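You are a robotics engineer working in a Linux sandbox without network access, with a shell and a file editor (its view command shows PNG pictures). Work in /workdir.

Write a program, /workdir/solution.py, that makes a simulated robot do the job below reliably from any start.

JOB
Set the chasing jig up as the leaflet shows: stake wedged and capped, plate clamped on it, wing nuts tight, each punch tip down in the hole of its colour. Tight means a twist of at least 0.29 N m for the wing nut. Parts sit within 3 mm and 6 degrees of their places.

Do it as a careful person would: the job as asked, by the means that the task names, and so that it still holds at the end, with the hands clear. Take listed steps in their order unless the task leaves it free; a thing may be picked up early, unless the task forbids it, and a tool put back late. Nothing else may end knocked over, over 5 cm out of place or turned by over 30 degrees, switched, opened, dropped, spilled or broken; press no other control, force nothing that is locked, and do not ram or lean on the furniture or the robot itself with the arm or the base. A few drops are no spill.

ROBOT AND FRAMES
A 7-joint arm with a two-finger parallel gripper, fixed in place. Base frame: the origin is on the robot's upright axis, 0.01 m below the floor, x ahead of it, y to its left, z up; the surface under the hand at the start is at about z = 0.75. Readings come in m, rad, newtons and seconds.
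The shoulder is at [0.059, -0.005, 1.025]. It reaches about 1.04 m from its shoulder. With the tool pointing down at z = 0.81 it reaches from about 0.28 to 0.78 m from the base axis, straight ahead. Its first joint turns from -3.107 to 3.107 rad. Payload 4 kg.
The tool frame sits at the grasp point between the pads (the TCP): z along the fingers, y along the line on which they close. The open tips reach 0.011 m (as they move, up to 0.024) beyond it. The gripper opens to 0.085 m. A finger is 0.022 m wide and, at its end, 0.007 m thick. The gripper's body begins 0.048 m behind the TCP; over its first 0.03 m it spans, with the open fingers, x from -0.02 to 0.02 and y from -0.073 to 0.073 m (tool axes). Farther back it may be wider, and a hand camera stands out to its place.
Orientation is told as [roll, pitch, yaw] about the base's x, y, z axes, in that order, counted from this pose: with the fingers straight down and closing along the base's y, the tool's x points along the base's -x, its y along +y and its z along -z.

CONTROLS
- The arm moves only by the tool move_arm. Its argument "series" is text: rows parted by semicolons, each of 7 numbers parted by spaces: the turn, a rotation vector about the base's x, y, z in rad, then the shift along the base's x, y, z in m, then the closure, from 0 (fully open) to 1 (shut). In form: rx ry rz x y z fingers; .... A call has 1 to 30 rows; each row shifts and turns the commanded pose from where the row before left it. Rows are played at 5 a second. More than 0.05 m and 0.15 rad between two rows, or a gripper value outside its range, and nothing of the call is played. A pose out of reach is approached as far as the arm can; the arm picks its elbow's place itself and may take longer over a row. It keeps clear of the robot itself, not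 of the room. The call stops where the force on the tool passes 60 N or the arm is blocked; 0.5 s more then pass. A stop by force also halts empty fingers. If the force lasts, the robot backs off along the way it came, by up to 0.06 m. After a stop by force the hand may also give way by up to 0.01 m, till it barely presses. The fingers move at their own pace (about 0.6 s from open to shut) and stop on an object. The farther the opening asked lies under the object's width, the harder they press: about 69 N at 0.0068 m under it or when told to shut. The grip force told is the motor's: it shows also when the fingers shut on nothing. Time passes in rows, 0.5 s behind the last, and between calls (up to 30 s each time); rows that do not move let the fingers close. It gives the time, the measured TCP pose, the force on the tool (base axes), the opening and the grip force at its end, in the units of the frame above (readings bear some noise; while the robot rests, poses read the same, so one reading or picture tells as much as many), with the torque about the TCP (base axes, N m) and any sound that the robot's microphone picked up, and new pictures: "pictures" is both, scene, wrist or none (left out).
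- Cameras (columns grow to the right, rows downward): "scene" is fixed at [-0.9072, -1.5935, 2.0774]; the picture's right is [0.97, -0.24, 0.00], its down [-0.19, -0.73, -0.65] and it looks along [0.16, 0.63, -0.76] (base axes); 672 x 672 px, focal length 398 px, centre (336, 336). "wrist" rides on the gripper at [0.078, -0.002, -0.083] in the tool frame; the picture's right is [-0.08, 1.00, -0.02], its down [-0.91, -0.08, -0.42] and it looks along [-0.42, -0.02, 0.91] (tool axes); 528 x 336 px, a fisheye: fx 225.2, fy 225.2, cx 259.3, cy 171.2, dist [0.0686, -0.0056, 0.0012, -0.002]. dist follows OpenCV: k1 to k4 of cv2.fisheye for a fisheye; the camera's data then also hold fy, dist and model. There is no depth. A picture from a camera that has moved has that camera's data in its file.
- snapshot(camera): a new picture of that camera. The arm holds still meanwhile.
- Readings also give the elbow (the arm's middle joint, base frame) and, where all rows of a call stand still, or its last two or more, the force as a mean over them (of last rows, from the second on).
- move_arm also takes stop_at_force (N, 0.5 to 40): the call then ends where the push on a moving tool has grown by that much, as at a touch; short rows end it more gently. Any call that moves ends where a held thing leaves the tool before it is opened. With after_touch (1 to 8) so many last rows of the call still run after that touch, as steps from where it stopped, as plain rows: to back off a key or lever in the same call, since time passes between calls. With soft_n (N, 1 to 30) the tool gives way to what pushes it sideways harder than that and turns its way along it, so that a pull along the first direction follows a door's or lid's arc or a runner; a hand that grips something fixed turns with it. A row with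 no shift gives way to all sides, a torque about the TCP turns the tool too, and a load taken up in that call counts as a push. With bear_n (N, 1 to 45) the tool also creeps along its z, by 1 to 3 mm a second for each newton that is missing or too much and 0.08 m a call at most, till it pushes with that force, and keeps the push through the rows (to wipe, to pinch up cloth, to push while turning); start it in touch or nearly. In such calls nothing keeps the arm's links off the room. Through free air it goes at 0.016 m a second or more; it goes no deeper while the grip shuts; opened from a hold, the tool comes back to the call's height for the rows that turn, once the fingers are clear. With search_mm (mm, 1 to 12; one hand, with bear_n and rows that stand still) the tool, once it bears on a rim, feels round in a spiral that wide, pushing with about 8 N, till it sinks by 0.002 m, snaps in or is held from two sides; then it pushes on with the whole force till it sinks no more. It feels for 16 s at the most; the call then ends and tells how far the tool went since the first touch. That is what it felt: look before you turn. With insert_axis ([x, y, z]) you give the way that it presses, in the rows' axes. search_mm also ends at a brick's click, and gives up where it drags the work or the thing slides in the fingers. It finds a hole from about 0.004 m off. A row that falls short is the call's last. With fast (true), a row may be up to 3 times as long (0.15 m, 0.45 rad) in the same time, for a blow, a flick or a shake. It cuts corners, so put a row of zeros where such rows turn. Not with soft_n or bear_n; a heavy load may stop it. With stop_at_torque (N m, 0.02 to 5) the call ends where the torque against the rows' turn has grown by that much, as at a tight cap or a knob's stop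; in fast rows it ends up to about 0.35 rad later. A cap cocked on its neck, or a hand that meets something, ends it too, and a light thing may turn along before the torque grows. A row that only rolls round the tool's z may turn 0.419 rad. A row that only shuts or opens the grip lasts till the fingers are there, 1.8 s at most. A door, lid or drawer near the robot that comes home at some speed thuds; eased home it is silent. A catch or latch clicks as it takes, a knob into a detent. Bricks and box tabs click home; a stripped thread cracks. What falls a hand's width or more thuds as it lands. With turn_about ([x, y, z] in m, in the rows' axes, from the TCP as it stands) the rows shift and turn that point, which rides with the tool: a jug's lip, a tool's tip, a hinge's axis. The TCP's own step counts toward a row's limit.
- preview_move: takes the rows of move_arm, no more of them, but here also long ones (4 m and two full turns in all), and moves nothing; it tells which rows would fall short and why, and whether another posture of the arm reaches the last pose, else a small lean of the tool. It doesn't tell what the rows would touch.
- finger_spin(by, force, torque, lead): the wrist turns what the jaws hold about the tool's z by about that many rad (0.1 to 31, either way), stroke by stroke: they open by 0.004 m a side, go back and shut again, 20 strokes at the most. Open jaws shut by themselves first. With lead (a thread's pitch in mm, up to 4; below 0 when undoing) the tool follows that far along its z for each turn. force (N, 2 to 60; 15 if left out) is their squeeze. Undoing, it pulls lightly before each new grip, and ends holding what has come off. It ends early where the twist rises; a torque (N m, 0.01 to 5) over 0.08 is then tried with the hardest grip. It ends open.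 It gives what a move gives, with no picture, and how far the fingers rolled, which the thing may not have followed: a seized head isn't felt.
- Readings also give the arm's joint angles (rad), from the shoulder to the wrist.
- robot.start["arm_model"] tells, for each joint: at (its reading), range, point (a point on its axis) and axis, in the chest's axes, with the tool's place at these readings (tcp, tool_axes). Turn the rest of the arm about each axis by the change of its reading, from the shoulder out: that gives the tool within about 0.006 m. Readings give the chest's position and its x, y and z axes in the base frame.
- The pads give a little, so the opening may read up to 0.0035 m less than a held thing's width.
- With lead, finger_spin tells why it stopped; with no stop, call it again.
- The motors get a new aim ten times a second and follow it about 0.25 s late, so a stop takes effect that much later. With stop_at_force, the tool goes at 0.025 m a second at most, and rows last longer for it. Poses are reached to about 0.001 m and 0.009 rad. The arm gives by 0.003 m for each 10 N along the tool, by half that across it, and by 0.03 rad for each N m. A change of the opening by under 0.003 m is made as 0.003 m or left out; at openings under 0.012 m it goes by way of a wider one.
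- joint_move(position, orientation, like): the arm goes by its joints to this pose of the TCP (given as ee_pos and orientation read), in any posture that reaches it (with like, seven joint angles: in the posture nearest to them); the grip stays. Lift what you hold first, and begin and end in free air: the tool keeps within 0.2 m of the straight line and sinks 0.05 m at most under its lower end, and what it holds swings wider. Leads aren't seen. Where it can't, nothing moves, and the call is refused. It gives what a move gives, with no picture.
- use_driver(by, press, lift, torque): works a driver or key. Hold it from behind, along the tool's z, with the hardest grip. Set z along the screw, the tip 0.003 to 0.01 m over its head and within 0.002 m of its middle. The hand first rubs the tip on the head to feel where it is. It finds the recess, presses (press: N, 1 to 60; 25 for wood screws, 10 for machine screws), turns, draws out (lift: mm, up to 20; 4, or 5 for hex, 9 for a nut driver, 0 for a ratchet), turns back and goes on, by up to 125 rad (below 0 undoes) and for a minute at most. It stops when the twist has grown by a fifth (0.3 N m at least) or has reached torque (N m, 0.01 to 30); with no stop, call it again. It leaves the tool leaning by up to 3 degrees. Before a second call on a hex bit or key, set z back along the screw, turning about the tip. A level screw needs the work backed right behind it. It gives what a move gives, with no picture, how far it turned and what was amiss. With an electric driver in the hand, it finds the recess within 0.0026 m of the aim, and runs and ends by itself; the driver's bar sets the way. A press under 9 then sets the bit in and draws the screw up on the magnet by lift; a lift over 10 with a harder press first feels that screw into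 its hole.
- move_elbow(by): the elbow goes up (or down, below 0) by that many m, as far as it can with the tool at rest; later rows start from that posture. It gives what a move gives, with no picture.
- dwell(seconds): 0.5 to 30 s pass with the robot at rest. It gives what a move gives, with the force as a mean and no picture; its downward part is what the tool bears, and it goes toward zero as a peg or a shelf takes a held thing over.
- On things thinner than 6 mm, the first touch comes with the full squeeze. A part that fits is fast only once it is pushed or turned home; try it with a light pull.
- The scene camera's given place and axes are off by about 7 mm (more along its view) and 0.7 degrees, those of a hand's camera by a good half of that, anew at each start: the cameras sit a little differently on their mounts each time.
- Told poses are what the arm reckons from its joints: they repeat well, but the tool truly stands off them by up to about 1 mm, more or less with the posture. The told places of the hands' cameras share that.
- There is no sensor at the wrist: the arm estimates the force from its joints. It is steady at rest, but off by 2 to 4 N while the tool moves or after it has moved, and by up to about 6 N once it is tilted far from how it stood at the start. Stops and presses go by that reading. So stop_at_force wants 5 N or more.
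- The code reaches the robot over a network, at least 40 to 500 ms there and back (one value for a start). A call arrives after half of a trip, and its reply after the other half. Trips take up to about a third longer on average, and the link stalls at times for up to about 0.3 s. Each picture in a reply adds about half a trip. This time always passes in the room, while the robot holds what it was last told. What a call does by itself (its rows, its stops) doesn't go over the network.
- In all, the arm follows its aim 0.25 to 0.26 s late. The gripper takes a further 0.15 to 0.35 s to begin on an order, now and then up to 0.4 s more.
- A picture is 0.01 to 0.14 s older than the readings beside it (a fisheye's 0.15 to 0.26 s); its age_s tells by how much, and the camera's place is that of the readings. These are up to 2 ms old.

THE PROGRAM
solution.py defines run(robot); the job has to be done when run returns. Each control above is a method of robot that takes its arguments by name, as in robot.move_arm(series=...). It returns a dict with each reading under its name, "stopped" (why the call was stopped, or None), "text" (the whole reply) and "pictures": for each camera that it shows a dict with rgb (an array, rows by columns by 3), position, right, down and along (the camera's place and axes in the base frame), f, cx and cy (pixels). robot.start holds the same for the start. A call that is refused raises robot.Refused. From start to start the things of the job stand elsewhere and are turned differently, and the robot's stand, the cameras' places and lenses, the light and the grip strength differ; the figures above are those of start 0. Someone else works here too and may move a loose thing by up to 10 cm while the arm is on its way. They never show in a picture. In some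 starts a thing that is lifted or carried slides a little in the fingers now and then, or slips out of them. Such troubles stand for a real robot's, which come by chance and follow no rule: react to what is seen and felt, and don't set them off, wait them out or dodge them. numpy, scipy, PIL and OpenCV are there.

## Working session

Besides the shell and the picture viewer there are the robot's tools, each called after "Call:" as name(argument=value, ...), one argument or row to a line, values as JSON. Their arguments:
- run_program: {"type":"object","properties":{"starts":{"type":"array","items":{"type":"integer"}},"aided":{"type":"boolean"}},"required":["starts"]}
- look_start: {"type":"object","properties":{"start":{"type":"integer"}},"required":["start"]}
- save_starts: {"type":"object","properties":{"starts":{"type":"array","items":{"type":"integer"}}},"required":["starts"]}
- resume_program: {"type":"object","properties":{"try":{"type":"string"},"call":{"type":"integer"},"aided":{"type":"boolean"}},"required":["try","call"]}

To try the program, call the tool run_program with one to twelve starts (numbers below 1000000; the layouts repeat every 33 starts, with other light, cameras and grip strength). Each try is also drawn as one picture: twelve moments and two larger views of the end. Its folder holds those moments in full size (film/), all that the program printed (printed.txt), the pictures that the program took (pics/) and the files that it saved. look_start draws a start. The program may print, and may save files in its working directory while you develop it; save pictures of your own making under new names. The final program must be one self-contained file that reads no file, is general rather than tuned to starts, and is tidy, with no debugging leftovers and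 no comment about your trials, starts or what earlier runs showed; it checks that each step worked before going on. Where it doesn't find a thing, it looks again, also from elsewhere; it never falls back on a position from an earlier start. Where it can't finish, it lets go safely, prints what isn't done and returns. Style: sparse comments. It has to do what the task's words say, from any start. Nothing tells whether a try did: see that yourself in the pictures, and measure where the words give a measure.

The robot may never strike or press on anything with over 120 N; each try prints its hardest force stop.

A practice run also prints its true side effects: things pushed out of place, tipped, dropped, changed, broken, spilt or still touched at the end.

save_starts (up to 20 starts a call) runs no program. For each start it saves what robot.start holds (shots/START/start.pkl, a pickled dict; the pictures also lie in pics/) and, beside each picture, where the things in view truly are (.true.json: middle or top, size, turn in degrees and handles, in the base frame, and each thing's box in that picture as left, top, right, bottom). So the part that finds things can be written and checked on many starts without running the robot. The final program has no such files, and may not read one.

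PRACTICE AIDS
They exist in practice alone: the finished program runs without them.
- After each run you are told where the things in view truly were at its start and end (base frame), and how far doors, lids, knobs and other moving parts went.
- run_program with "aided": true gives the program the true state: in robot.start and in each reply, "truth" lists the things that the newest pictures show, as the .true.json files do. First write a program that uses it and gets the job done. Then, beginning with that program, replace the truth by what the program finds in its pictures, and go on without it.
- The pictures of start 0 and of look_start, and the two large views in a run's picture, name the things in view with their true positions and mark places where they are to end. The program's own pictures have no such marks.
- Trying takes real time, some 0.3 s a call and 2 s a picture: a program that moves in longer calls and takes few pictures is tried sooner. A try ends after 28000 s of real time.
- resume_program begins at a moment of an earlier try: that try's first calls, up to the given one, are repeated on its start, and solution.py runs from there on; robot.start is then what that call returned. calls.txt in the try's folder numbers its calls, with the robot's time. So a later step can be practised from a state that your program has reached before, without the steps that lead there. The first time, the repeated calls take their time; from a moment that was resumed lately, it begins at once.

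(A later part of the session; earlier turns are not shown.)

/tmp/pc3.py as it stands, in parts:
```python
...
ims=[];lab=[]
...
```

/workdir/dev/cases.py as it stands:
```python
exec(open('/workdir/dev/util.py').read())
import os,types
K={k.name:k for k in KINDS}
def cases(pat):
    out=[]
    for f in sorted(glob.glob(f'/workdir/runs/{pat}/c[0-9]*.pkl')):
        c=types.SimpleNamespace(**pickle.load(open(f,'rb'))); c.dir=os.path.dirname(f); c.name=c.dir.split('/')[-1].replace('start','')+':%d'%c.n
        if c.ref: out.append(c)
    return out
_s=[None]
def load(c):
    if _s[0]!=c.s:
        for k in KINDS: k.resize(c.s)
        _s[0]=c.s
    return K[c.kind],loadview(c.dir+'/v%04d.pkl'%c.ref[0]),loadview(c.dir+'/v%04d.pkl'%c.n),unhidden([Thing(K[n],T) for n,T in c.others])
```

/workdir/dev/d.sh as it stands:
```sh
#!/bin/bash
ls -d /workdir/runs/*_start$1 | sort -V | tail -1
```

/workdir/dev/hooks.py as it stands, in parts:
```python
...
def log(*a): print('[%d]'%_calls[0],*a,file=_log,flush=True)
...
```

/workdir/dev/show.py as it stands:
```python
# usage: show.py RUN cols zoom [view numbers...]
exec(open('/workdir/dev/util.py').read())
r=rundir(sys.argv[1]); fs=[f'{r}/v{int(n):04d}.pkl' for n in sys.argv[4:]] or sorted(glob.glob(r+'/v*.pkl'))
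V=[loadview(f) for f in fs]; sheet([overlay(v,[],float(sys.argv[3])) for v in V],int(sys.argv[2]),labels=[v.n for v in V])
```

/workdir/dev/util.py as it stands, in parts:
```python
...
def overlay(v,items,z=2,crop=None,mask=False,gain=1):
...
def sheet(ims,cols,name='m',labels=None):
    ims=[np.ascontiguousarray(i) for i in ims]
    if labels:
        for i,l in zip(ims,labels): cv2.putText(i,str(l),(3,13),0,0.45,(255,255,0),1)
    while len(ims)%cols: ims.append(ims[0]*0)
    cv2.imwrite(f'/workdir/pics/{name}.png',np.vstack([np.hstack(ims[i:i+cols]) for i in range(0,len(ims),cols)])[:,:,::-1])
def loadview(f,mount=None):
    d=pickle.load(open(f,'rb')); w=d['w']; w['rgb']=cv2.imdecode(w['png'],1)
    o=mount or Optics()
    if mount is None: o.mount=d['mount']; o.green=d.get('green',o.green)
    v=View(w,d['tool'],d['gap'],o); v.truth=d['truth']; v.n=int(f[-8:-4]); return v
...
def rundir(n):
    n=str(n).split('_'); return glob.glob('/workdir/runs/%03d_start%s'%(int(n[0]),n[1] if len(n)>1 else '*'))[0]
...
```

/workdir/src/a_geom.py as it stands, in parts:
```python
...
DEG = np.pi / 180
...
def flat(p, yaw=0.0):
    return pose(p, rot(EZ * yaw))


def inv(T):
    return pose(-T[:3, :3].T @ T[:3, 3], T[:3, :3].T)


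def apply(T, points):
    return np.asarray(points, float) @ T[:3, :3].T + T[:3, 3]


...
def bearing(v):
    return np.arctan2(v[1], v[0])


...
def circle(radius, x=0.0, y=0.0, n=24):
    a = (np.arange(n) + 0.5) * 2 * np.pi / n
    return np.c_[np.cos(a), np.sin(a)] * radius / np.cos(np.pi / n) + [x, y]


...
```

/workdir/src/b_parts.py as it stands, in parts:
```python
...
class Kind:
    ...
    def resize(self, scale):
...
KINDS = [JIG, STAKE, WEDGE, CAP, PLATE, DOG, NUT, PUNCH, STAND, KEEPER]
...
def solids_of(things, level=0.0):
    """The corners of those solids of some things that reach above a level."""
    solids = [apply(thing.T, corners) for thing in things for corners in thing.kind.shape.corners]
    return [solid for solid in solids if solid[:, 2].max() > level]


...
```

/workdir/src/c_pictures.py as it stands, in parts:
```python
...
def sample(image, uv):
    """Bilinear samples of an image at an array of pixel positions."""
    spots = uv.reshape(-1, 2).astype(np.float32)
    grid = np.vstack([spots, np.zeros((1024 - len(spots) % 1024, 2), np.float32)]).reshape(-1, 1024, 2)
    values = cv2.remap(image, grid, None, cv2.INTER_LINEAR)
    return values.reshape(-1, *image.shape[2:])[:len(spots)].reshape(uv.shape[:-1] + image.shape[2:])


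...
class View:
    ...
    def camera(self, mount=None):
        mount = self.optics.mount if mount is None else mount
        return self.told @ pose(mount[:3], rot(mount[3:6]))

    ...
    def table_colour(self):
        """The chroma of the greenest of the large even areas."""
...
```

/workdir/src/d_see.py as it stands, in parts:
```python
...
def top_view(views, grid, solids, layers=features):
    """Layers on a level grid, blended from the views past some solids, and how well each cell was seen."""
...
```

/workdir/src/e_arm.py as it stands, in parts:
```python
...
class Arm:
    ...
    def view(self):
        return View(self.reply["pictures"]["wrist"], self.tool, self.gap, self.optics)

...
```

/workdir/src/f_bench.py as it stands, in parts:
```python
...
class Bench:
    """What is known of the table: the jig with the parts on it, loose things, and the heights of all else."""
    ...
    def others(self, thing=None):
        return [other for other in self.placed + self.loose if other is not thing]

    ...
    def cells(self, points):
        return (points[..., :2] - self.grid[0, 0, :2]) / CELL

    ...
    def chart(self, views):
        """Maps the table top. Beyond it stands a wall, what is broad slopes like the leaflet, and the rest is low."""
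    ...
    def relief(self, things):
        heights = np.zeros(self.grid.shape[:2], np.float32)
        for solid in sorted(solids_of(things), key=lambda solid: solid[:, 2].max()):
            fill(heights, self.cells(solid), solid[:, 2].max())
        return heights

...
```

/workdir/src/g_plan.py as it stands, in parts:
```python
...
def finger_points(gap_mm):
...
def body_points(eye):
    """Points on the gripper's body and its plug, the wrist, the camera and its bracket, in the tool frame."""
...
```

```bash
cd /workdir && sed -n '45,56p;74,87p' runs/039_start101/trace.txt | cut -c1-420 | sed -E 's/torque=\[[^]]*\] //; s/joints allow.*//; s/([0-9]\.[0-9]{3})[0-9]+/\1/g'
```

```text
45 move_arm {'pictures': 'wrist', 'n': 1, 'd': [0.0, 0.0, 0.0], 'g': 64.1} -> ee_pos=[0.737, 0.510, 0.851] orientation=[0.0, 0.525, -2.51] ft_force=[1.3, -1.6, -0.2] mean force=[1.28, -1.56, -0.2] finger_gap=0.064 grip_force=0.1 joint angles=[0.649, 1.166, 0.009, 0.635, -0.002, 0.815, -0.014] 
46 move_arm {'stop_at_force': 9, 'n': 2, 'd': [-0.7, 0.1, -40.0], 'g': 64.1} -> ee_pos=[0.736, 0.509, 0.811] orientation=[0.0, 0.525, -2.51] ft_force=[0.0, -2.8, -1.1] finger_gap=0.064 grip_force=0.1 joint angles=[0.649, 1.204, 0.009, 0.679, 0.0, 0.733, -0.016] 
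47 move_arm {'n': 1, 'd': [0.0, 0.0, 0.0], 'g': 64.1} -> ee_pos=[0.736, 0.509, 0.811] orientation=[0.0, 0.525, -2.501] ft_force=[0.2, -1.1, -0.6] finger_gap=0.064 grip_force=0.2 joint angles=[0.646, 1.204, 0.003, 0.679, 0.0, 0.733, -0.003] 
48 move_arm {'n': 1, 'd': [0.0, 0.0, 0.0], 'g': 36.1} -> ee_pos=[0.736, 0.509, 0.811] orientation=[0.0, 0.525, -2.501] ft_force=[0.5, -1.3, -0.5] mean force=[0.29, -1.17, -0.48] finger_gap=0.048 grip_force=55.7 joint angles=[0.646, 1.203, 0.003, 0.681, 0.0, 0.733, -0.003] 
49 move_arm {'pictures': 'wrist', 'n': 1, 'd': [0.0, 0.0, 0.0], 'g': 36.1} -> ee_pos=[0.736, 0.509, 0.811] orientation=[0.002, 0.525, -2.501] ft_force=[0.4, -1.5, -0.5] mean force=[0.45, -1.51, -0.6] finger_gap=0.048 grip_force=56.1 joint angles=[0.646, 1.203, 0.003, 0.679, 0.0, 0.733, -0.005] 
50 move_arm {'n': 2, 'd': [0.0, 0.0, 15.0], 'g': 36.1} -> ee_pos=[0.737, 0.510, 0.827] orientation=[0.0, 0.524, -2.501] ft_force=[1.9, -2.8, -4.4] finger_gap=0.048 grip_force=55.8 joint angles=[0.646, 1.189, 0.002, 0.658, 0.0, 0.77, -0.003] 
51 move_arm {'n': 3, 'd': [-6.2, -4.7, 120.0], 'g': 36.1} -> stopped=stopped in row 3: the arm was blocked; the commanded pose is now the measured one ee_pos=[0.719, 0.495, 0.847] orientation=[0.002, 0.403, -2.499] ft_force=[0.8, -1.1, -5.3] finger_gap=0.048 grip_force=55.8 joint angles=[0.644, 1.197, 0.002, 0.522, 0.0, 1.019, -0.003] 
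52 move_arm {'n': 3, 'd': [0.0, 0.0, 0.0], 'g': 36.1} -> ee_pos=[0.726, 0.502, 0.902] orientation=[0.0, 0.471, -2.501] ft_force=[-0.4, -3.5, -2.5] mean force=[0.38, -1.82, -5.64] finger_gap=0.048 grip_force=55.9 joint angles=[0.646, 1.133, 0.002, 0.517, 0.002, 1.021, -0.003] 
53 joint_move {'position': [0.736, 0.509, 0.851], 'orientation': [0.0, 0.524, -2.501], 'like': [0.646, 1.162, 2.203e-17, 0.641, 0.003, 0.812, -0.007]} -> ee_pos=[0.735, 0.508, 0.839] orientation=[0.0, 0.509, -2.501] ft_force=[0.3, -2.6, -4.7] finger_gap=0.048 grip_force=55.4 joint 
54 move_arm {'stop_at_force': 6, 'n': 10, 'd': [0.0, 0.0, -27.7], 'g': 36.1} -> ee_pos=[0.736, 0.509, 0.823] orientation=[0.0, 0.522, -2.501] ft_force=[0.0, -2.0, -4.8] finger_gap=0.048 grip_force=55.5 joint angles=[0.644, 1.192, 0.0, 0.663, 0.003, 0.764, -0.005] 
55 move_arm {'n': 1, 'd': [0.0, 0.0, 0.0], 'g': 59.0} -> ee_pos=[0.737, 0.51, 0.824] orientation=[0.0, 0.522, -2.501] ft_force=[0.0, -1.6, -0.9] mean force=[0.05, -2.26, -1.92] finger_gap=0.059 grip_force=0.1 joint angles=[0.644, 1.194, 0.0, 0.66, 0.003, 0.766, -0.005] 
56 move_arm {'n': 3, 'd': [0.0, 0.0, 40.0], 'g': 59.0} -> ee_pos=[0.736, 0.509, 0.863] orientation=[0.0, 0.522, -2.501] ft_force=[-0.7, -2.5, -0.1] finger_gap=0.059 grip_force=0.1 joint angles=[0.644, 1.154, -0.002, 0.62, 0.003, 0.846, -0.005] 
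74 move_arm {'n': 1, 'd': [0.0, 0.0, 1.0], 'g': 64.1} -> ee_pos=[0.736, 0.510, 0.811] orientation=[-0.004, -0.522, 0.391] ft_force=[0.7, -1.4, -0.3] finger_gap=0.064 grip_force=0.0 joint angles=[0.674, 1.234, -0.108, 0.614, 0.346, 0.817, 2.672] 
75 move_arm {'n': 1, 'd': [0.0, 0.0, 0.0], 'g': 36.1} -> ee_pos=[0.736, 0.510, 0.811] orientation=[-0.004, -0.522, 0.391] ft_force=[0.3, -1.6, 0.0] mean force=[0.52, -1.44, -0.03] finger_gap=0.048 grip_force=55.9 joint angles=[0.674, 1.234, -0.108, 0.614, 0.346, 0.815, 2.67] 
76 move_arm {'pictures': 'wrist', 'n': 1, 'd': [0.0, 0.0, 0.0], 'g': 36.1} -> ee_pos=[0.736, 0.510, 0.811] orientation=[-0.004, -0.522, 0.391] ft_force=[0.2, -1.7, 0.0] mean force=[0.24, -1.67, 0.07] finger_gap=0.048 grip_force=55.9 joint angles=[0.674, 1.234, -0.108, 0.614, 0.346, 0.815, 2.67] 
77 move_arm {'n': 2, 'd': [0.0, 0.0, 15.0], 'g': 36.1} -> ee_pos=[0.736, 0.510, 0.829] orientation=[-0.002, -0.524, 0.391] ft_force=[-0.2, -2.1, -5.0] finger_gap=0.048 grip_force=56.2 joint angles=[0.674, 1.218, -0.115, 0.595, 0.344, 0.85, 2.683] 
78 move_arm {'n': 3, 'd': [-11.2, -9.6, 120.0], 'g': 36.1} -> stopped=stopped in row 3: the arm was blocked; the commanded pose is now the measured one ee_pos=[0.710, 0.490, 0.836] orientation=[-0.042, -0.394, 0.409] ft_force=[1.9, -0.8, -7.0] finger_gap=0.048 grip_force=55.6 joint angles=[0.667, 1.211, -0.15, 0.532, 0.335, 1.049, 2.731] 
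79 move_arm {'n': 3, 'd': [0.0, 0.0, 0.0], 'g': 36.1} -> ee_pos=[0.717, 0.495, 0.877] orientation=[-0.028, -0.444, 0.404] ft_force=[0.4, -2.0, -7.2] mean force=[0.18, -1.61, -5.39] finger_gap=0.048 grip_force=55.4 joint angles=[0.667, 1.162, -0.15, 0.531, 0.335, 1.051, 2.731] 
80 joint_move {'position': [0.736, 0.510, 0.851], 'orientation': [-0.003, -0.521, 0.391], 'like': [0.676, 1.191, -0.111, 0.576, 0.330, 0.894, 2.695]} -> ee_pos=[0.733, 0.508, 0.836] orientation=[-0.012, -0.508, 0.394] ft_force=[0.7, -1.1, -4.0] finger_gap=0.048 grip_forc
81 move_arm {'stop_at_force': 6, 'n': 9, 'd': [0.0, 0.0, -25.0], 'g': 36.1} -> ee_pos=[0.736, 0.510, 0.826] orientation=[-0.004, -0.52, 0.391] ft_force=[-0.9, -2.2, -4.4] finger_gap=0.048 grip_force=56.1 joint angles=[0.67, 1.222, -0.129, 0.593, 0.361, 0.853, 2.676] 
82 move_arm {'n': 1, 'd': [0.0, 0.0, 0.0], 'g': 59.0} -> ee_pos=[0.735, 0.510, 0.825] orientation=[-0.004, -0.52, 0.391] ft_force=[0.9, -1.1, 0.0] mean force=[0.23, -1.99, -1.54] finger_gap=0.059 grip_force=0.0 joint angles=[0.67, 1.22, -0.129, 0.6, 0.361, 0.848, 2.672] 
83 move_arm {'n': 3, 'd': [0.0, 0.0, 40.0], 'g': 59.0} -> ee_pos=[0.735, 0.510, 0.867] orientation=[-0.004, -0.52, 0.391] ft_force=[1.4, -0.8, -0.1] finger_gap=0.059 grip_force=0.1 joint angles=[0.668, 1.185, -0.145, 0.548, 0.356, 0.934, 2.7] 
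84 move_arm {'n': 1, 'd': [0.0, 0.0, 11.2], 'g': 59.0} -> ee_pos=[0.735, 0.509, 0.878] orientation=[-0.004, -0.518, 0.391] ft_force=[0.2, -1.0, -0.3] finger_gap=0.059 grip_force=0.0 joint angles=[0.668, 1.178, -0.148, 0.529, 0.353, 0.962, 2.709] 
85 joint_move {'position': [0.683, 0.486, 0.862], 'orientation': [0.0, 0.349, -2.617], 'like': [0.684, 1.110, 1.897e-16, 0.646, 0.063, 1.040, -0.183]} -> ee_pos=[0.682, 0.486, 0.863] orientation=[0.003, 0.349, -2.618] ft_force=[1.1, -1.0, -0.3] torque=[-0.01, 0
86 move_arm {'n': 1, 'd': [0.3, 0.0, -20.5], 'g': 59.0} -> ee_pos=[0.683, 0.487, 0.842] orientation=[-0.005, 0.349, -2.621] ft_force=[0.1, -0.7, 0.0] finger_gap=0.059 grip_force=0.0 joint angles=[0.689, 1.127, 0.026, 0.672, 0.031, 0.997, -0.173] 
87 move_arm {'pictures': 'wrist', 'n': 1, 'd': [0.0, 0.0, 0.0], 'g': 59.0} -> ee_pos=[0.683, 0.486, 0.841] orientation=[-0.005, 0.347, -2.622] ft_force=[1.0, -1.4, -0.3] mean force=[0.99, -1.57, -0.32] finger_gap=0.059 grip_force=0.0 joint angles=[0.688, 1.127, 0.026, 0.674, 0.031, 0.995, -0.173] 
```

```bash
cd /workdir && python3 dev/show.py 39_101 3 1 45 49 58 76 87 90
```

```text
(no output)
```

View /workdir/pics/m.png

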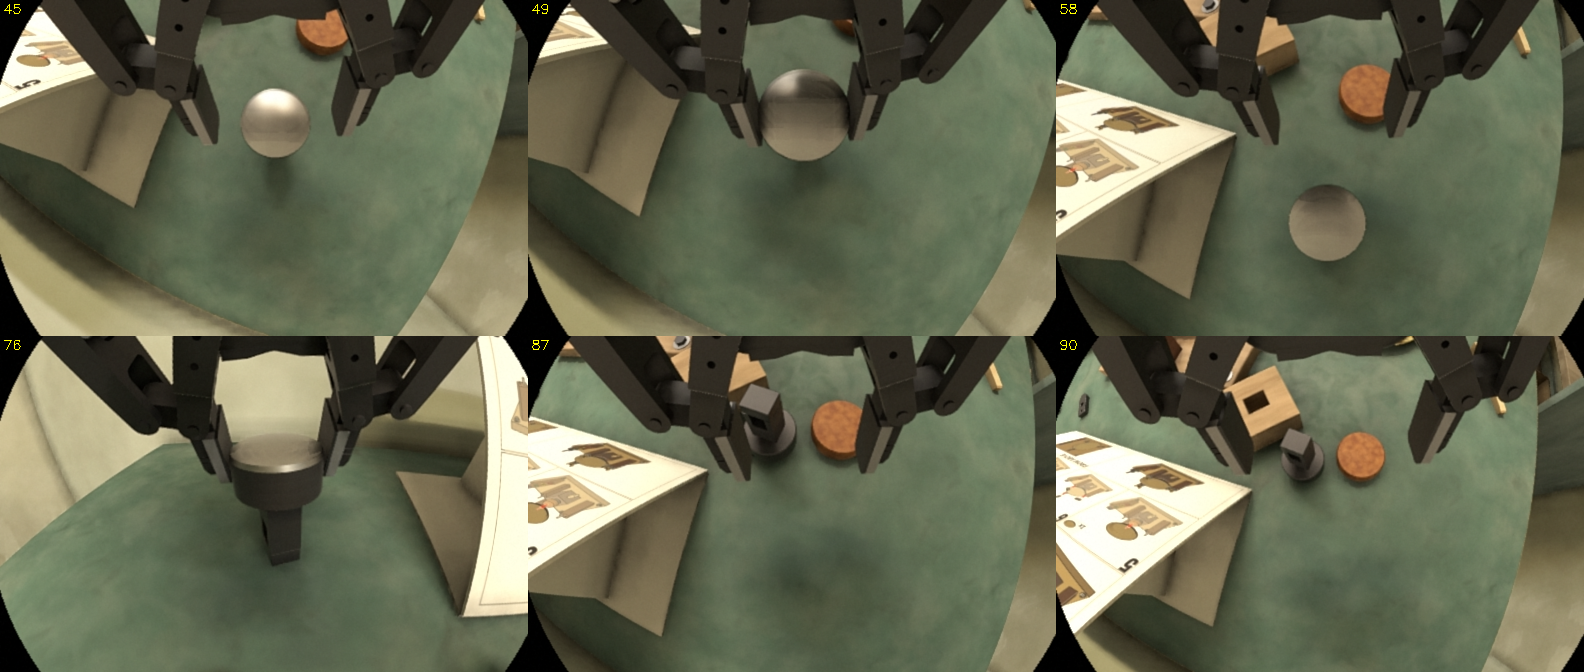

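```bash
cd /workdir && cat dev/tr.sh; echo; grep -B6 -A3 "plate slipped\|plate was not" runs/039_start10[02]/log.txt | cut -d/ -f2- | cut -c9-170; dev/tr.sh 039_start102 131 137 2>&1 | head -20
```

```text
#!/bin/bash
# tr.sh START sed-range
sed -n "$2" $(/workdir/dev/d.sh $1)/trace.txt | sed -E 's/orientation=[^]]*\] //; s/mean force=[^]]*\] //; s/the force on the tool changed.*got//; s/([0-9]\.[0-9]{4})[0-9]+/\1/g; s/finger_gap/gap/; s/ft_force/F/; s/joint angles/q/; s/grip_force/g/' | cut -c1-${3:-300}

t100/log.txt-[141] ===== 6 lay the plate t 302.1 cpu 46
t100/log.txt-[145] sighted plate 0.04 1.32 rest 0/0 0 | err [ 0.2  0.1 -0.6] yaw -23.0 tilt 0 
t100/log.txt-[145] plan plate 4.4
t100/log.txt-[148] hover plate 1.21 [1.2 0.2 0. ] | err [ 1.4  0.3 -0.6] yaw -23.3 tilt 0 
t100/log.txt-[151] gripped plate 2.9 65.6 lean 41
t100/log.txt-[156] plate | err [ 3.7 -4.3  2.3] yaw -23.5 tilt 1  0.0028 [-0.6079  0.7198 -0.3352]
t100/log.txt:[156] TROUBLE the plate slipped
t100/log.txt-[166] sighted plate 0.04 1.29 rest 0/0 0 | err [ 1.1 -0.2 -0.6] yaw -23.0 tilt 0 
t100/log.txt-[166] plan plate 4.4
t100/log.txt-[169] hover plate 1.22 [0.9 0.2 0. ] | err [ 2.   0.1 -0.5] yaw -21.4 tilt 0 

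t102/log.txt-[119] ===== 6 lay the plate t 285.7 cpu 44
t102/log.txt-[123] sighted plate 0.04 1.28 rest 0/0 0 | err [0.1 0.2 0.1] yaw -32.0 tilt 0 
t102/log.txt-[123] plan plate 5.18
t102/log.txt-[126] hover plate 1.13 [ 0.4  1.1 -0. ] | err [0.5 1.3 0. ] yaw -33.2 tilt 0 
t102/log.txt-[129] gripped plate 3.7 55.5 lean 33
t102/log.txt-[135] plate | err [ 2.1 -1.6  2.1] yaw -31.1 tilt 1  0.0021 [-0.8192  0.4571 -0.3465]
t102/log.txt:[135] TROUBLE the plate slipped
t102/log.txt-[147] sighted plate 0.04 1.33 rest 0/0 0 | err [-0.4  1.1  0. ] yaw -30.0 tilt 0 
t102/log.txt-[147] plan plate 4.98
t102/log.txt-[150] hover plate 1.13 [ 0.8  0.6 -0. ] | err [0.4 1.7 0. ] yaw -30.2 tilt 0 
t102/log.txt-[153] gripped plate -4.0 44.5 lean 32
t102/log.txt:[155] TROUBLE the plate was not gripped
t102/log.txt-[157] sighted plate 0.04 1.36 rest 0/0 0 | err [-0.2  0.8  0. ] yaw -38.0 tilt 0 
t102/log.txt-[157] plan plate 4.29
t102/log.txt-[161] hover plate 1.11 [ 0.6 -0.2 -0. ] | err [0.4 0.6 0. ] yaw -38.2 tilt 0 
t102/log.txt-[164] gripped plate 3.3 56.2 lean 41
t102/log.txt-[170] plate | err [ 2.3 -2.1  1.8] yaw -37.6 tilt 2  0.0028 [-0.8169  0.4667 -0.3389]
t102/log.txt:[170] TROUBLE the plate slipped
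t102/log.txt-[181] sighted plate 0.04 1.41 rest 0/0 0 | err [-1.   0.4  0. ] yaw -36.0 tilt 0 
t102/log.txt-[181] plan plate 4.21
t102/log.txt-[185] hover plate 1.09 [ 0.9  0.1 -0. ] | err [-0.1  0.4  0. ] yaw -36.1 tilt 0 
ls: cannot access '/workdir/runs/*_start039_start102': No such file or directory
sed: -e expression #1, char 3: missing command
```

```bash
cd /workdir && head -60 runs/039_start109/log.txt | sed 's/np.float64//g; s/np.int64//g' | cut -c1-330
```

```text
[0] ===== 0 find the jig t 0.0 cpu 0
[16] jig [0.2428 0.4925 0.7495] 43.508957023863104 1.0011938406995669
[16] ===== 1 find the parts t 41.0 cpu 1
[22] no way False None
[22] no way False None
[22] no way False None
[22] no way False None
[22] no way False None
[22] stock [('plate', (1.2)), ('cap', (1.33)), ('stake', (0.93)), ('wedge', (1.33)), ('wing nut', (0.66))]
[22] ===== 2 set the stake t 54.3 cpu 37
[24] sighted stake 0.04 1.21 rest 0/0 0 | err [ 1.3  0.  -0.9] yaw 18.8 tilt 0 
[32]   slant rest 0/0 | err [ 0.5 -0.  -0.8] yaw -0.4 tilt 0 
[32] plan stake 0.48
[35] hover stake 0.96 [ 0.2  0.5 -0. ] | err [ 0.7  0.5 -0.8] yaw 1.5 tilt 0 
[37] gripped stake 0.5 67.7 lean 10
[38] ref [ 0.2 -0.2  0. ] | err [-0.1  0.5  0.1] yaw -0.9 tilt 0 
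[43] reseat stake 1.17 1.16 [ 0.1  0.2 -1. ] [ 0.2 -0.3  0. ] | err [ 0.4 -0.7  1.7] yaw -8.5 tilt 0  gap -0.5
[43] jig shift [-0.2 -0.   0. ] 0.92
[46] pressed 51.8 [ 0.9  0.2 51.8] [ 1.8 -0.3 -1.8]
[48] searched 50.3 [-1.2  1.3 50.3] [-0.1  3.1 -2.6]
[50] reseat stake 1.06 1.31 [ 1.1 -0.7 -2.3] [0.3 3.6 0. ] | err [-0.4  0.3  0.7] yaw -7.7 tilt 3  gap -0.5
[50]    SLID | err [ 0.7 -0.4 -1.6] yaw -7.7 tilt 3 
[50] jig shift [-0.   0.1  0. ] 0.94
[54] pressed 49.3 [ 0.9 -0.6 49.3] [ 0.   1.9 -1.9]
[56] searched 48.0 [ 0.7 -0.1 48. ] [ 0.4 -1.3 -2.2]
[58] reseat stake 0.93 1.17 [ 0.9 -1.3 -0.1] [-0.1  3.3  0. ] | err [ 0.1 -0.4  0.7] yaw -8.4 tilt 1  gap -0.8
[58] jig shift [-0.  -0.1 -0. ] 0.94
[62] pressed 51.8 [-0.3  0.5 51.8] [ 0.3  0.8 -2.8]
[64] searched 51.0 [-0.2  1.5 51. ] [-0.8 -1.  -0.3]
[65] TROUBLE the stake did not go in
[75] sighted stake 0.04 1.2 rest 0/0 0 | err [ 0.1 -0.5 -0.9] yaw 7.3 tilt 0 
[83]   slant rest 0/0 | err [ 0.   0.  -0.8] yaw -0.1 tilt 0 
[83] plan stake 0.48
[88] hover stake 1.0 [-0.1  0.3 -0. ] | err [-0.1  0.3 -0.8] yaw -2.0 tilt 0 
[91] gripped stake 0.0 67.9 lean 10
[92] ref [-0.1  0.  -0. ] | err [ 0.3 -0.1 -0.9] yaw -0.1 tilt 0 
[97] reseat stake 1.25 1.25 [ 0.9 -1.5  0.1] [0.  3.5 0. ] | err [-0.3  0.  -1.4] yaw 0.4 tilt 0  gap 0.0
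[97] jig shift [-0.1 -0.1 -0. ] 0.93
[100] pressed -0.3 [ 0.3  0.5 -0.3] [ 0.3  2.3 -2.9]
[103] confirm stake 0.8 [ 0.4 -0.2 -0. ] | err [-0.2 -0.5 -0.8] yaw 0.5 tilt 0 
[103] ===== 3 feed the wedge t 291.8 cpu 41
[107] sighted wedge 0.04 1.32 rest 0/0 0 | err [-0.2 -0.4 -0.9] yaw -0.4 tilt 0 
[109]   slant rest 0/0 | err [-0.3 -0.1 -0.8] yaw -0.2 tilt 0 
[109] plan wedge inf
[109]   detour righted 7.27
[112] hover wedge 1.29 [ 0.1 -0.4 -0. ] | err [-0.2 -0.5 -0.8] yaw -0.3 tilt 0 
[115] gripped wedge 0.1 67.7 lean 16
[116] ref [-1. -0.  0.] | err [-0.  -0.5  1.5] yaw -0.2 tilt 17 
[121] reseat wedge 1.89 1.91 [-0.1 -0.5 -1.2] [-0.   1.3  0. ] | err [0.7 0.2 2.1] yaw 0.1 tilt 1  gap 0.0
[123] set down 3.6
[127] sighted wedge 0.04 1.31 rest 0/0 0 | err [-1.1 -1.2 -0.9] yaw -0.1 tilt 0 
[129]   slant rest 0/0 | err [-1.4 -0.8 -0.9] yaw -0.1 tilt 0 
[129] plan wedge 1.58
[133] hover wedge 1.25 [1.1 0.2 0. ] | err [-0.3 -0.7 -0.9] yaw -0.0 tilt 0 
[136] gripped wedge 0.1 67.9 lean 10
[137] ref [0.3 0.2 0.1] | err [ 0.4 -0.4 -0.9] yaw -0.3 tilt 0 
[143] reseat wedge 1.83 1.84 [-0.6 -0.6 -2.5] [ 0.  -0.9  0. ] | err [ 0.2 -0.6 -1.1] yaw -0.6 tilt 0  gap 0.0
[143] jig shift [-0.1 -0.1  0. ] 0.97
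[145] pressed -2.0 [1.7 1.1 0. ] [-4.1  0.1 -0.7]
[147] ===== 4 drive the wedge t 393.4 cpu 43
```

```bash
cd /workdir && cat > /tmp/sk.py <<'EOF'
exec(open('/workdir/dev/cases.py').read())
import re
seen=set()
for c in cases('03*'):
    if c.kind!='stake' or (c.dir,c.ref[0]) in seen: continue
    seen.add((c.dir,c.ref[0]))
    h=c.ref[1]; L=open(c.dir+'/log.txt').read().split('\n')
    g=[l for l in L if l.startswith('[%d] gripped'%(c.ref[0]-1))]; r=[l for l in L if l.startswith('[%d] reseat'%c.n)]
    print(c.name,round(bearing(h[1,:3])/DEG%90,1),g[0].split()[3:],r[0][r[0].index('| err'):] if r and '| err' in r[0] else '')
EOF
python3 /tmp/sk.py
```

```text
030_49:56 75.1 ['0.0', '48.5', 'lean', '10'] | err [ 0.4 -0.2 -2.3] yaw 0.1 tilt 0  gap 0.0
030_5:57 60.0 ['-0.5', '69.3', 'lean', '0'] | err [-0.5 -1.4 -1.6] yaw 0.6 tilt 0  gap 0.0
036_39:56 60.1 ['-0.3', '73.5', 'lean', '30'] | err [ 0.  -1.3  0.9] yaw 1.6 tilt 1  gap 0.0
036_40:58 45.3 ['-0.6', '55.4', 'lean', '10'] | err [ 0.2 -0.4 -0.4] yaw 0.6 tilt 0  gap 0.0
036_41:58 90.0 ['0.2', '78.6', 'lean', '0'] | err [-0.3 -0.1  0.9] yaw 0.4 tilt 0  gap 0.0
036_44:59 90.0 ['-0.1', '32.6', 'lean', '0'] | err [ 0.  -0.5  0.1] yaw 0.4 tilt 0  gap 0.0
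036_52:58 30.1 ['-0.1', '64.9', 'lean', '0'] | err [-0.3 -0.1 -1. ] yaw 0.7 tilt 0  gap 0.0
036_54:57 74.8 ['0.1', '61.8', 'lean', '10'] | err [-0.3 -0.4 -0.1] yaw 0.4 tilt 0  gap 0.0
039_100:58 60.2 ['-0.2', '66.5', 'lean', '10'] | err [ 1.   0.3 -1. ] yaw -0.6 tilt 0  gap 0.0
039_102:56 89.9 ['-0.1', '55.8', 'lean', '30'] | err [-0.4  0.8 -1.5] yaw -0.3 tilt 0  gap 0.0
039_103:57 30.1 ['-0.2', '74.1', 'lean', '0'] | err [-0.9 -1.  -0.5] yaw -0.2 tilt 0  gap 0.0
039_104:57 60.1 ['-0.1', '37.7', 'lean', '0'] | err [-0.2 -0.1  4.4] yaw 2.5 tilt 0  gap 0.0
039_108:63 89.8 ['-0.4', '32.7', 'lean', '0'] | err [-0.7 -1.2 -2.1] yaw -0.3 tilt 1  gap 0.0
039_109:43 89.9 ['0.5', '67.7', 'lean', '10'] | err [ 0.4 -0.7  1.7] yaw -8.5 tilt 0  gap -0.5
039_109:97 75.0 ['0.0', '67.9', 'lean', '10'] | err [-0.3  0.  -1.4] yaw 0.4 tilt 0  gap 0.0
039_111:53 60.1 ['-0.3', '37.7', 'lean', '0'] | err [ 0.6 -0.  -0.3] yaw -0.0 tilt 0  gap 0.0
```

```bash
cd /workdir && cat > /tmp/ch.py <<'EOF'
exec(open('/workdir/dev/util.py').read())
r=rundir('39_109'); fs=[f for f in sorted(glob.glob(r+'/v*.pkl')) if int(f[-8:-4])<=22]
last=loadview(fs[-1]); o=last.optics
V=[loadview(f,o) for f in fs]
for k in KINDS: k.resize(1.0012)
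b=Bench(flat([0.2428,0.4925,0.7495],43.509*DEG),V[:8]); ims=[]
for n in range(8,len(V)+1):
    b.chart(V[:n])
    im=np.clip((np.maximum(b.clutter,b.relief(b.others()))-b.z)*600,0,255).astype(np.uint8); im=np.dstack([im,np.maximum(im,b.table*50),im]).copy()
    v=V[n-1]; cam=inv(v.tool)@v.camera()
    P=apply(v.tool,np.vstack([finger_points(85),body_points(cam[:3,3])]))
    for i,j in b.cells(P).astype(int): im[i,j]=(255,0,0)
    cv2.circle(im,tuple(b.cells(np.zeros(3)).astype(int)[::-1].tolist()),8,(0,255,255))
    print(n,v.tool[:3,3],P[:,2].min()-b.z)
    ims.append(cv2.resize(im[::-1,::-1],None,fx=.45,fy=.45,interpolation=cv2.INTER_AREA))
sheet(ims,4)
EOF
python3 /tmp/ch.py
```

```text
8 [0.2964 0.4729 0.98  ] 0.21907202776409962
9 [0.1263 0.5448 0.977 ] 0.2145822594438811
10 [0.1134 0.6694 0.9181] 0.15281943984986168
11 [0.1784 0.7418 0.9179] 0.15265544840308665
```

View /workdir/pics/m.png

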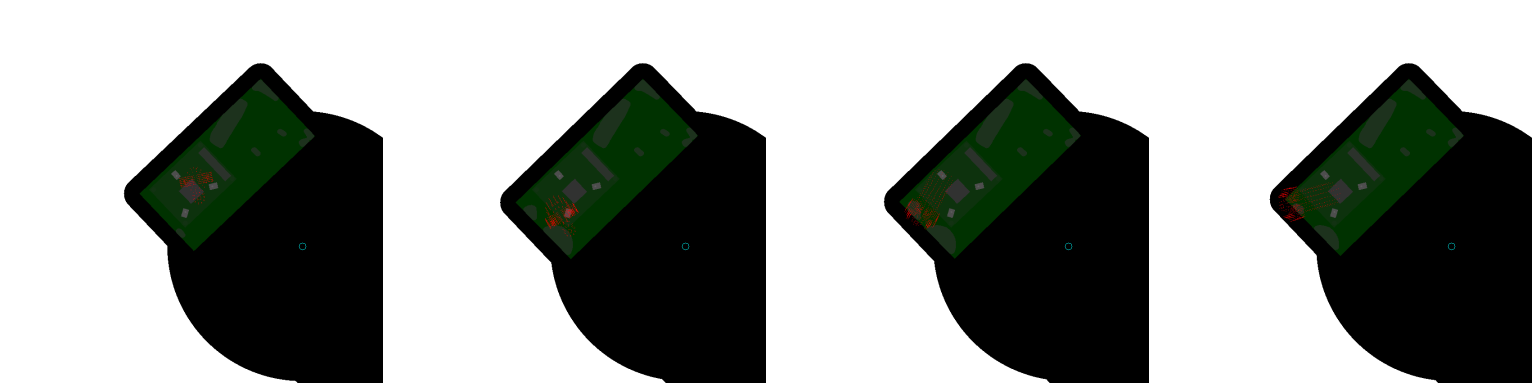

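```bash
cd /workdir && cat >> /tmp/ch.py <<'EOF'
odd, weight = top_view(V, b.grid, solids_of(b.others()), lambda view, uv: sample(view.oddness, uv)[..., None])
rgb,_=top_view(V, b.grid, solids_of(b.others()), lambda view, uv: sample(view.rgb, uv))
A=np.clip(odd*64,0,255).astype(np.uint8); A[...,1][odd[...,0]<1.1]=150
ims=[cv2.resize(np.ascontiguousarray(i[::-1,::-1][100:-100,100:-100]),(528,528),interpolation=cv2.INTER_AREA) for i in (rgb.astype(np.uint8),A)]
W=[overlay(loadview(r+'/v%04d.pkl'%n),[],1) for n in (22,38)]
cv2.imwrite('/workdir/pics/m.png',np.vstack([np.hstack(ims),np.hstack(W)])[:,:,::-1])
print(o.green,[v.table_colour() for v in V])
EOF
python3 /tmp/ch.py
```

```text
8 [0.2964 0.4729 0.98  ] 0.21907202776409962
9 [0.1263 0.5448 0.977 ] 0.2145822594438811
10 [0.1134 0.6694 0.9181] 0.15281943984986168
11 [0.1784 0.7418 0.9179] 0.15265544840308665
[-0.1839 -0.2699] [array([-0.1808, -0.2617]), array([-0.1897, -0.2778]), array([-0.1865, -0.2774]), array([-0.1824, -0.2739]), array([-0.1873, -0.2719]), array([-0.1851, -0.2648]), array([-0.1723, -0.2599]), array([-0.1823, -0.2673]), array([-0.1778, -0.2735]), array([-0.1805, -0.2924]), array([-0.1851, -0.2952])]
```

View /workdir/pics/m.png

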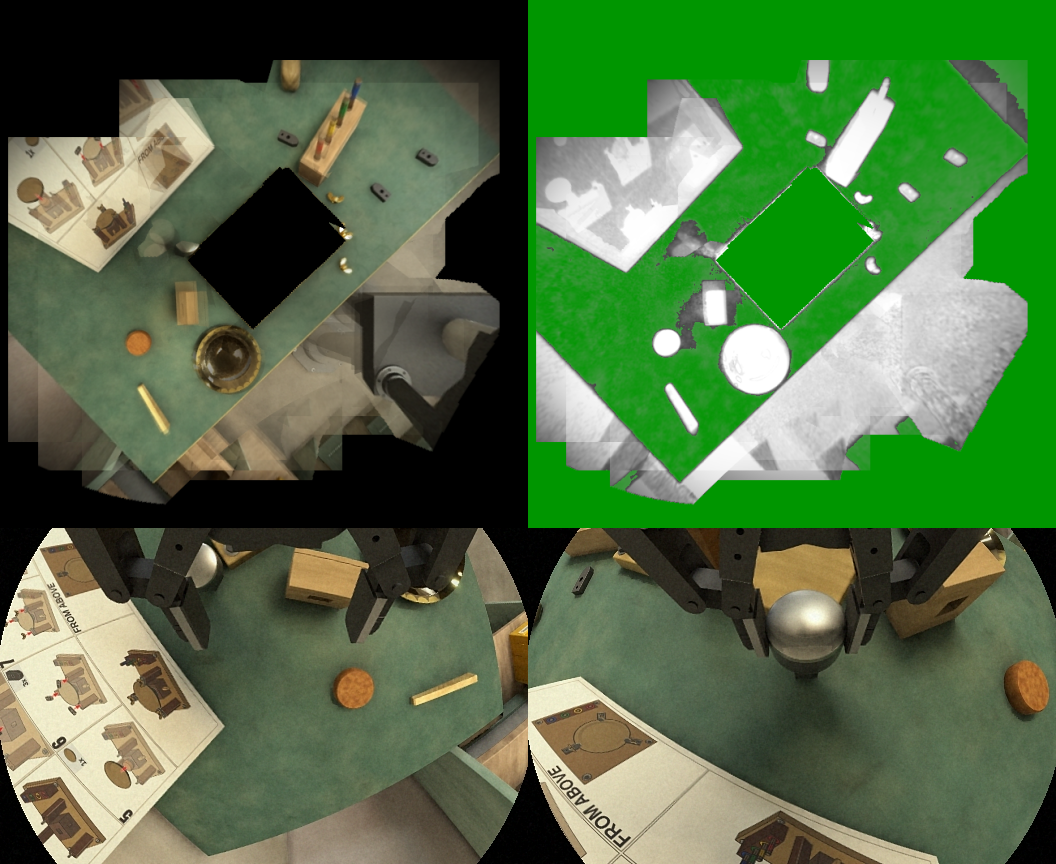

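Call:
save_starts(
  starts=[2000,2001,2002,2003,2004,2005,2006,2007,2008,2009,2010,2011,2012,2013,2014,2015,2016,2017,2018,2019],
)

```text
shots/2000: start.pkl, pics/000_scene.true.json, pics/000_wrist.true.json
shots/2001: start.pkl, pics/000_scene.true.json, pics/000_wrist.true.json
shots/2002: start.pkl, pics/000_scene.true.json, pics/000_wrist.true.json
shots/2003: start.pkl, pics/000_scene.true.json, pics/000_wrist.true.json
shots/2004: start.pkl, pics/000_scene.true.json, pics/000_wrist.true.json
shots/2005: start.pkl, pics/000_scene.true.json, pics/000_wrist.true.json
shots/2006: start.pkl, pics/000_scene.true.json, pics/000_wrist.true.json
shots/2007: start.pkl, pics/000_scene.true.json, pics/000_wrist.true.json
shots/2008: start.pkl, pics/000_scene.true.json, pics/000_wrist.true.json
shots/2009: start.pkl, pics/000_scene.true.json, pics/000_wrist.true.json
shots/2010: start.pkl, pics/000_scene.true.json, pics/000_wrist.true.json
shots/2011: start.pkl, pics/000_scene.true.json, pics/000_wrist.true.json
shots/2012: start.pkl, pics/000_scene.true.json, pics/000_wrist.true.json
shots/2013: start.pkl, pics/000_scene.true.json, pics/000_wrist.true.json
shots/2014: start.pkl, pics/000_scene.true.json, pics/000_wrist.true.json
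shots/2015: start.pkl, pics/000_scene.true.json, pics/000_wrist.true.json
shots/2016: start.pkl, pics/000_scene.true.json, pics/000_wrist.true.json
shots/2017: start.pkl, pics/000_scene.true.json, pics/000_wrist.true.json
shots/2018: start.pkl, pics/000_scene.true.json, pics/000_wrist.true.json
shots/2019: start.pkl, pics/000_scene.true.json, pics/000_wrist.true.json
```

```bash
cd /workdir && sed -n '/===== 3/,/===== 5/p' runs/039_start100/log.txt | cut -c1-170; grep -E "jig|ref|reseat|pressed|searched|on stud" runs/039_start108/log.txt | sed -n '1,48p' | cut -c1-150
```

```text
[64] ===== 3 feed the wedge t 164.8 cpu 43
[68] sighted wedge 0.04 1.22 rest 0/0 0 | err [ 0.8 -0.1 -1.1] yaw -0.3 tilt 0 
[70]   slant rest 0/0 | err [ 0.4  0.2 -1.1] yaw -0.4 tilt 0 
[70] plan wedge inf
[70]   detour righted 5.25
[73] hover wedge 1.19 [-0.4  0.   0. ] | err [ 0.   0.3 -1.1] yaw -0.4 tilt 0 
[76] gripped wedge 0.0 66.8 lean 16
[77] ref [-0.   0.1  0. ] | err [ 0.1 -0.1  2.7] yaw -0.0 tilt 18 
[82] reseat wedge 1.22 1.95 [ 0.1 -0.3 -8.1] [ 0.  -3.9  0. ] | err [ 0.7  0.9 13.1] yaw -0.4 tilt 4  gap 0.0
[82]    SLID | err [0.8 0.5 5. ] yaw -0.4 tilt 4 
[84] set down 11.6
[88] sighted wedge 0.04 1.26 rest 0/0 0 | err [-0.7 -2.6 -1.1] yaw -0.1 tilt 0 
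[90]   slant rest 0/0 | err [ 0.5  0.3 -1. ] yaw 0.6 tilt 0 
[90] plan wedge 0.37
[94] hover wedge 1.18 [ 0.2 -0.3  0. ] | err [ 0.7 -0.  -1. ] yaw 0.1 tilt 0 
[97] gripped wedge 0.0 66.6 lean 0
[98] ref [-0.2  0.4 -0. ] | err [ 0.9 -0.3 -1.1] yaw -0.5 tilt 0 
[104] reseat wedge 1.02 1.72 [ -0.6  -0.9 -14.6] [-0.  -7.1  0.3] | err [-4.5 -4.1 14.4] yaw -0.4 tilt 9  gap 0.0
[104]    SLID | err [-5.  -5.  -0.2] yaw -0.6 tilt 9 
[104] jig shift [-0.1 -0.1  0. ] 0.9
[107] pressed -0.1 [-0.   0.1 -2. ] [ 0.7 -0.9 -1. ]
[109] ===== 4 drive the wedge t 251.8 cpu 45
[114] pushed wedge -0.8 [-0.5 -1.4  1.3] lean 0
[118] confirm wedge 0.47 [-0.3 -1.5 -0. ] | err [ 0.5 -0.3 -0.6] yaw -0.5 tilt 1 
[118] ===== 5 cap the stake t 265.3 cpu 45
[0] ===== 0 find the jig t 0.0 cpu 0
[17] jig [0.4327 0.023  0.7306] 3.611019676692468 1.0841749271831669
[57] ref [-0.8  0.3 -0. ] | err [-0.5 -0.5 -1.9] yaw -0.6 tilt 0 
[63] reseat stake 1.68 1.39 [-0.2  2.   0.7] [-0.   3.8  0. ] | err [-0.7 -1.2 -2.1] yaw -0.3 tilt 1  gap 0.0
[63] jig shift [-0.1 -0.4  0. ] 0.85
[66] pressed 0.2 [ 0.1 -0.7  0.2] [ 0.2 -0.6 -4.3]
[82] ref [-0.  -0.3 -0. ] | err [-1.4 -0.9 -1.7] yaw 0.0 tilt 0 
[88] reseat wedge 1.77 1.79 [-0.2  0.  -0.8] [-0.  -1.1  0. ] | err [-1.7  0.1 -1.3] yaw 0.7 tilt 0  gap 0.0
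[88] jig shift [ 1.3  0.1 -0. ] 0.96
[91] pressed -0.9 [ 0.9  0.2 -0.3] [-1.2 -2.2 -3.2]
[116] ref [-1.1 -0.   0. ] | err [ 0.4 -0.7 -2.2] yaw -21.0 tilt 0 
[122] reseat cap 1.57 1.58 [ 0.2 -0.3  0.2] [-0.  -1.3  0. ] | err [ 0.6 -0.  -2.7] yaw -21.1 tilt 0  gap 0.0
[122] jig shift [ 0.1 -0.8  0. ] 0.69
[125] pressed -1.9 [ 0.5 -0.4 -1.9] [ 0.2  0.2 -1.3]
[199] ref [-1.3 -0.1  0.2] | err [ 0.7  1.4 -1.3] yaw -0.8 tilt 0 
[204] reseat dog 1.48 1.49 [-0.2  0.4  0.7] [ 0.  -0.5  0. ] | err [-1.5  0.2 -1.3] yaw -1.2 tilt 0  gap -0.4
[204] jig shift [-0.1 -0.1  0. ] 0.68
[208] pressed 23.7 [ 1.1 -0.  23.7] [ 1.3  1.3 -0.5]
[210] searched -1.6 [-1.3 -0.7 -1.6] [-2.8  1.2 -1.3]
[225] ref [-0.4  0.  -0. ] | err [-0.   0.1 -1. ] yaw -0.1 tilt 0 
[231] reseat dog 1.56 1.59 [-0.1  0.4  0.6] [ 0.  -0.2 -0. ] | err [-0.6  0.3 -1.1] yaw -0.5 tilt 0  gap 0.0
[231] jig shift [ 0. -0.  0.] 0.64
[233] pressed -0.6 [ 0.7 -0.5 -0.6] [ 1.1 -1.3  3.5]
[246] ref [-0.1  0.1 -0. ] | err [-0.4  1.4 -0.8] yaw 0.0 tilt 0 
[251] reseat dog 1.49 1.49 [ 0.1  0.4 -0.3] [-0.   0.3  0. ] | err [ 0.1 -1.  -0.6] yaw -0.5 tilt 0  gap 0.0
[251] jig shift [ 0.4 -0.2  0. ] 0.79
[254] pressed -0.3 [ 0.3  0.1 -0.3] [-0.7  0.7  1.3]
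[272] ref [ 0.3 -0.   0. ] | err [ 0.4 -0.4 -1.6] yaw 0.1 tilt 90 
[277] reseat wing nut 1.0 1.22 [-0.1  0.  -3.7] [-0.   4.6  0. ] | err [ 0.1  0.4 -1.5] yaw -0.2 tilt 90  gap -0.4
[294] ref [ 0.1 -1.  -0. ] | err [-1.1  1.6  0.1] yaw -1.4 tilt 90 
[299] reseat wing nut 1.49 1.48 [-0.2  0.  -2.3] [-0.   0.6 -0. ] | err [-0.   0.7 -1. ] yaw -2.5 tilt 24  gap 0.0
[311] ref [-0.5 -0.3 -0. ] | err [-0.1  1.4 -1.3] yaw -1.2 tilt 0 
[316] reseat wing nut 1.35 1.37 [-0.1 -0.3 -0.9] [0.  0.6 0. ] | err [ 0.7 -1.5 -1.4] yaw -0.5 tilt 1  gap 0.0
[316] jig shift [-0.8 -0.1 -0. ] 0.67
[320] pressed 3.4 [-0.  -0.3  3.4] [-0.8 -0.7 -0.7]
[322] searched -3.5 [ 0.4 -2.2 -3.5] [ 0.1  0.6 -0.8]
[326] on stud 0.56 [ 0.1 -0.   6. ] | err [ 0.8  0.5 -0.9] yaw 1.1 tilt 0 
[331] on stud 0.43 [-0.  -0.1  9. ] | err [0.8 0.4 2.1] yaw 1.0 tilt 0 
[398] on stud 0.58 [-0.2 -0.3  0.6] | err [0.5 0.2 0.7] yaw 1.3 tilt 0 
[411] ref [-0.2 -0.1  0.2] | err [-0.1  2.9 -1. ] yaw -2.4 tilt 90 
[416] reseat wing nut 1.06 1.21 [ 0.7  0.6 -4.7] [0. 3. 0.] | err [ 1.2  0.8 -2.6] yaw -0.1 tilt 2  gap 0.0
[428] ref [-0.2  0.  -0. ] | err [ 1.7  0.9 -1.6] yaw 0.7 tilt 0 
[434] reseat wing nut 1.46 1.46 [-0.1 -0.3 -0.1] [-0.  -0.9  0. ] | err [ 1.  -1.  -1.4] yaw 0.6 tilt 0  gap 0.0
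[434] jig shift [ 0.4  0.  -0. ] 0.89
[438] pressed 3.0 [-0.1 -0.3  3. ] [1.4 0.3 1.2]
[440] searched -2.3 [ 0.5 -2.8 -2.3] [ 0.3 -0.8  0.2]
[444] on stud 0.67 [ 0.1 -0.   4.9] | err [-0.4  2.  -2. ] yaw 0.5 tilt 0 
[447] on stud 0.41 [ 0.2 -0.6  8.4] | err [-0.3  1.4  1.5] yaw -1.5 tilt 0 
```

Call:
save_starts(
  starts=[2020,2021,2022,2023,2024,2025,2026,2027,2028,2029,2030,2031,2032,2033,2034,2035,2036,2037,2038,2039],
)

```text
shots/2020: start.pkl, pics/000_scene.true.json, pics/000_wrist.true.json
shots/2021: start.pkl, pics/000_scene.true.json, pics/000_wrist.true.json
shots/2022: start.pkl, pics/000_scene.true.json, pics/000_wrist.true.json
shots/2023: start.pkl, pics/000_scene.true.json, pics/000_wrist.true.json
shots/2024: start.pkl, pics/000_scene.true.json, pics/000_wrist.true.json
shots/2025: start.pkl, pics/000_scene.true.json, pics/000_wrist.true.json
shots/2026: start.pkl, pics/000_scene.true.json, pics/000_wrist.true.json
shots/2027: start.pkl, pics/000_scene.true.json, pics/000_wrist.true.json
shots/2028: start.pkl, pics/000_scene.true.json, pics/000_wrist.true.json
shots/2029: start.pkl, pics/000_scene.true.json, pics/000_wrist.true.json
shots/2030: start.pkl, pics/000_scene.true.json, pics/000_wrist.true.json
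shots/2031: start.pkl, pics/000_scene.true.json, pics/000_wrist.true.json
shots/2032: start.pkl, pics/000_scene.true.json, pics/000_wrist.true.json
shots/2033: start.pkl, pics/000_scene.true.json, pics/000_wrist.true.json
shots/2034: start.pkl, pics/000_scene.true.json, pics/000_wrist.true.json
shots/2035: start.pkl, pics/000_scene.true.json, pics/000_wrist.true.json
shots/2036: start.pkl, pics/000_scene.true.json, pics/000_wrist.true.json
shots/2037: start.pkl, pics/000_scene.true.json, pics/000_wrist.true.json
shots/2038: start.pkl, pics/000_scene.true.json, pics/000_wrist.true.json
shots/2039: start.pkl, pics/000_scene.true.json, pics/000_wrist.true.json
```

Call:
save_starts(
  starts=[2040,2041,2042,2043,2044,2045,2046,2047,2048,2049,2050,2051,2052,2053,2054,2055,2056,2057,2058,2059],
)

```text
shots/2040: start.pkl, pics/000_scene.true.json, pics/000_wrist.true.json
shots/2041: start.pkl, pics/000_scene.true.json, pics/000_wrist.true.json
shots/2042: start.pkl, pics/000_scene.true.json, pics/000_wrist.true.json
shots/2043: start.pkl, pics/000_scene.true.json, pics/000_wrist.true.json
shots/2044: start.pkl, pics/000_scene.true.json, pics/000_wrist.true.json
shots/2045: start.pkl, pics/000_scene.true.json, pics/000_wrist.true.json
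shots/2046: start.pkl, pics/000_scene.true.json, pics/000_wrist.true.json
shots/2047: start.pkl, pics/000_scene.true.json, pics/000_wrist.true.json
shots/2048: start.pkl, pics/000_scene.true.json, pics/000_wrist.true.json
shots/2049: start.pkl, pics/000_scene.true.json, pics/000_wrist.true.json
shots/2050: start.pkl, pics/000_scene.true.json, pics/000_wrist.true.json
shots/2051: start.pkl, pics/000_scene.true.json, pics/000_wrist.true.json
shots/2052: start.pkl, pics/000_scene.true.json, pics/000_wrist.true.json
shots/2053: start.pkl, pics/000_scene.true.json, pics/000_wrist.true.json
shots/2054: start.pkl, pics/000_scene.true.json, pics/000_wrist.true.json
shots/2055: start.pkl, pics/000_scene.true.json, pics/000_wrist.true.json
shots/2056: start.pkl, pics/000_scene.true.json, pics/000_wrist.true.json
shots/2057: start.pkl, pics/000_scene.true.json, pics/000_wrist.true.json
shots/2058: start.pkl, pics/000_scene.true.json, pics/000_wrist.true.json
shots/2059: start.pkl, pics/000_scene.true.json, pics/000_wrist.true.json
```

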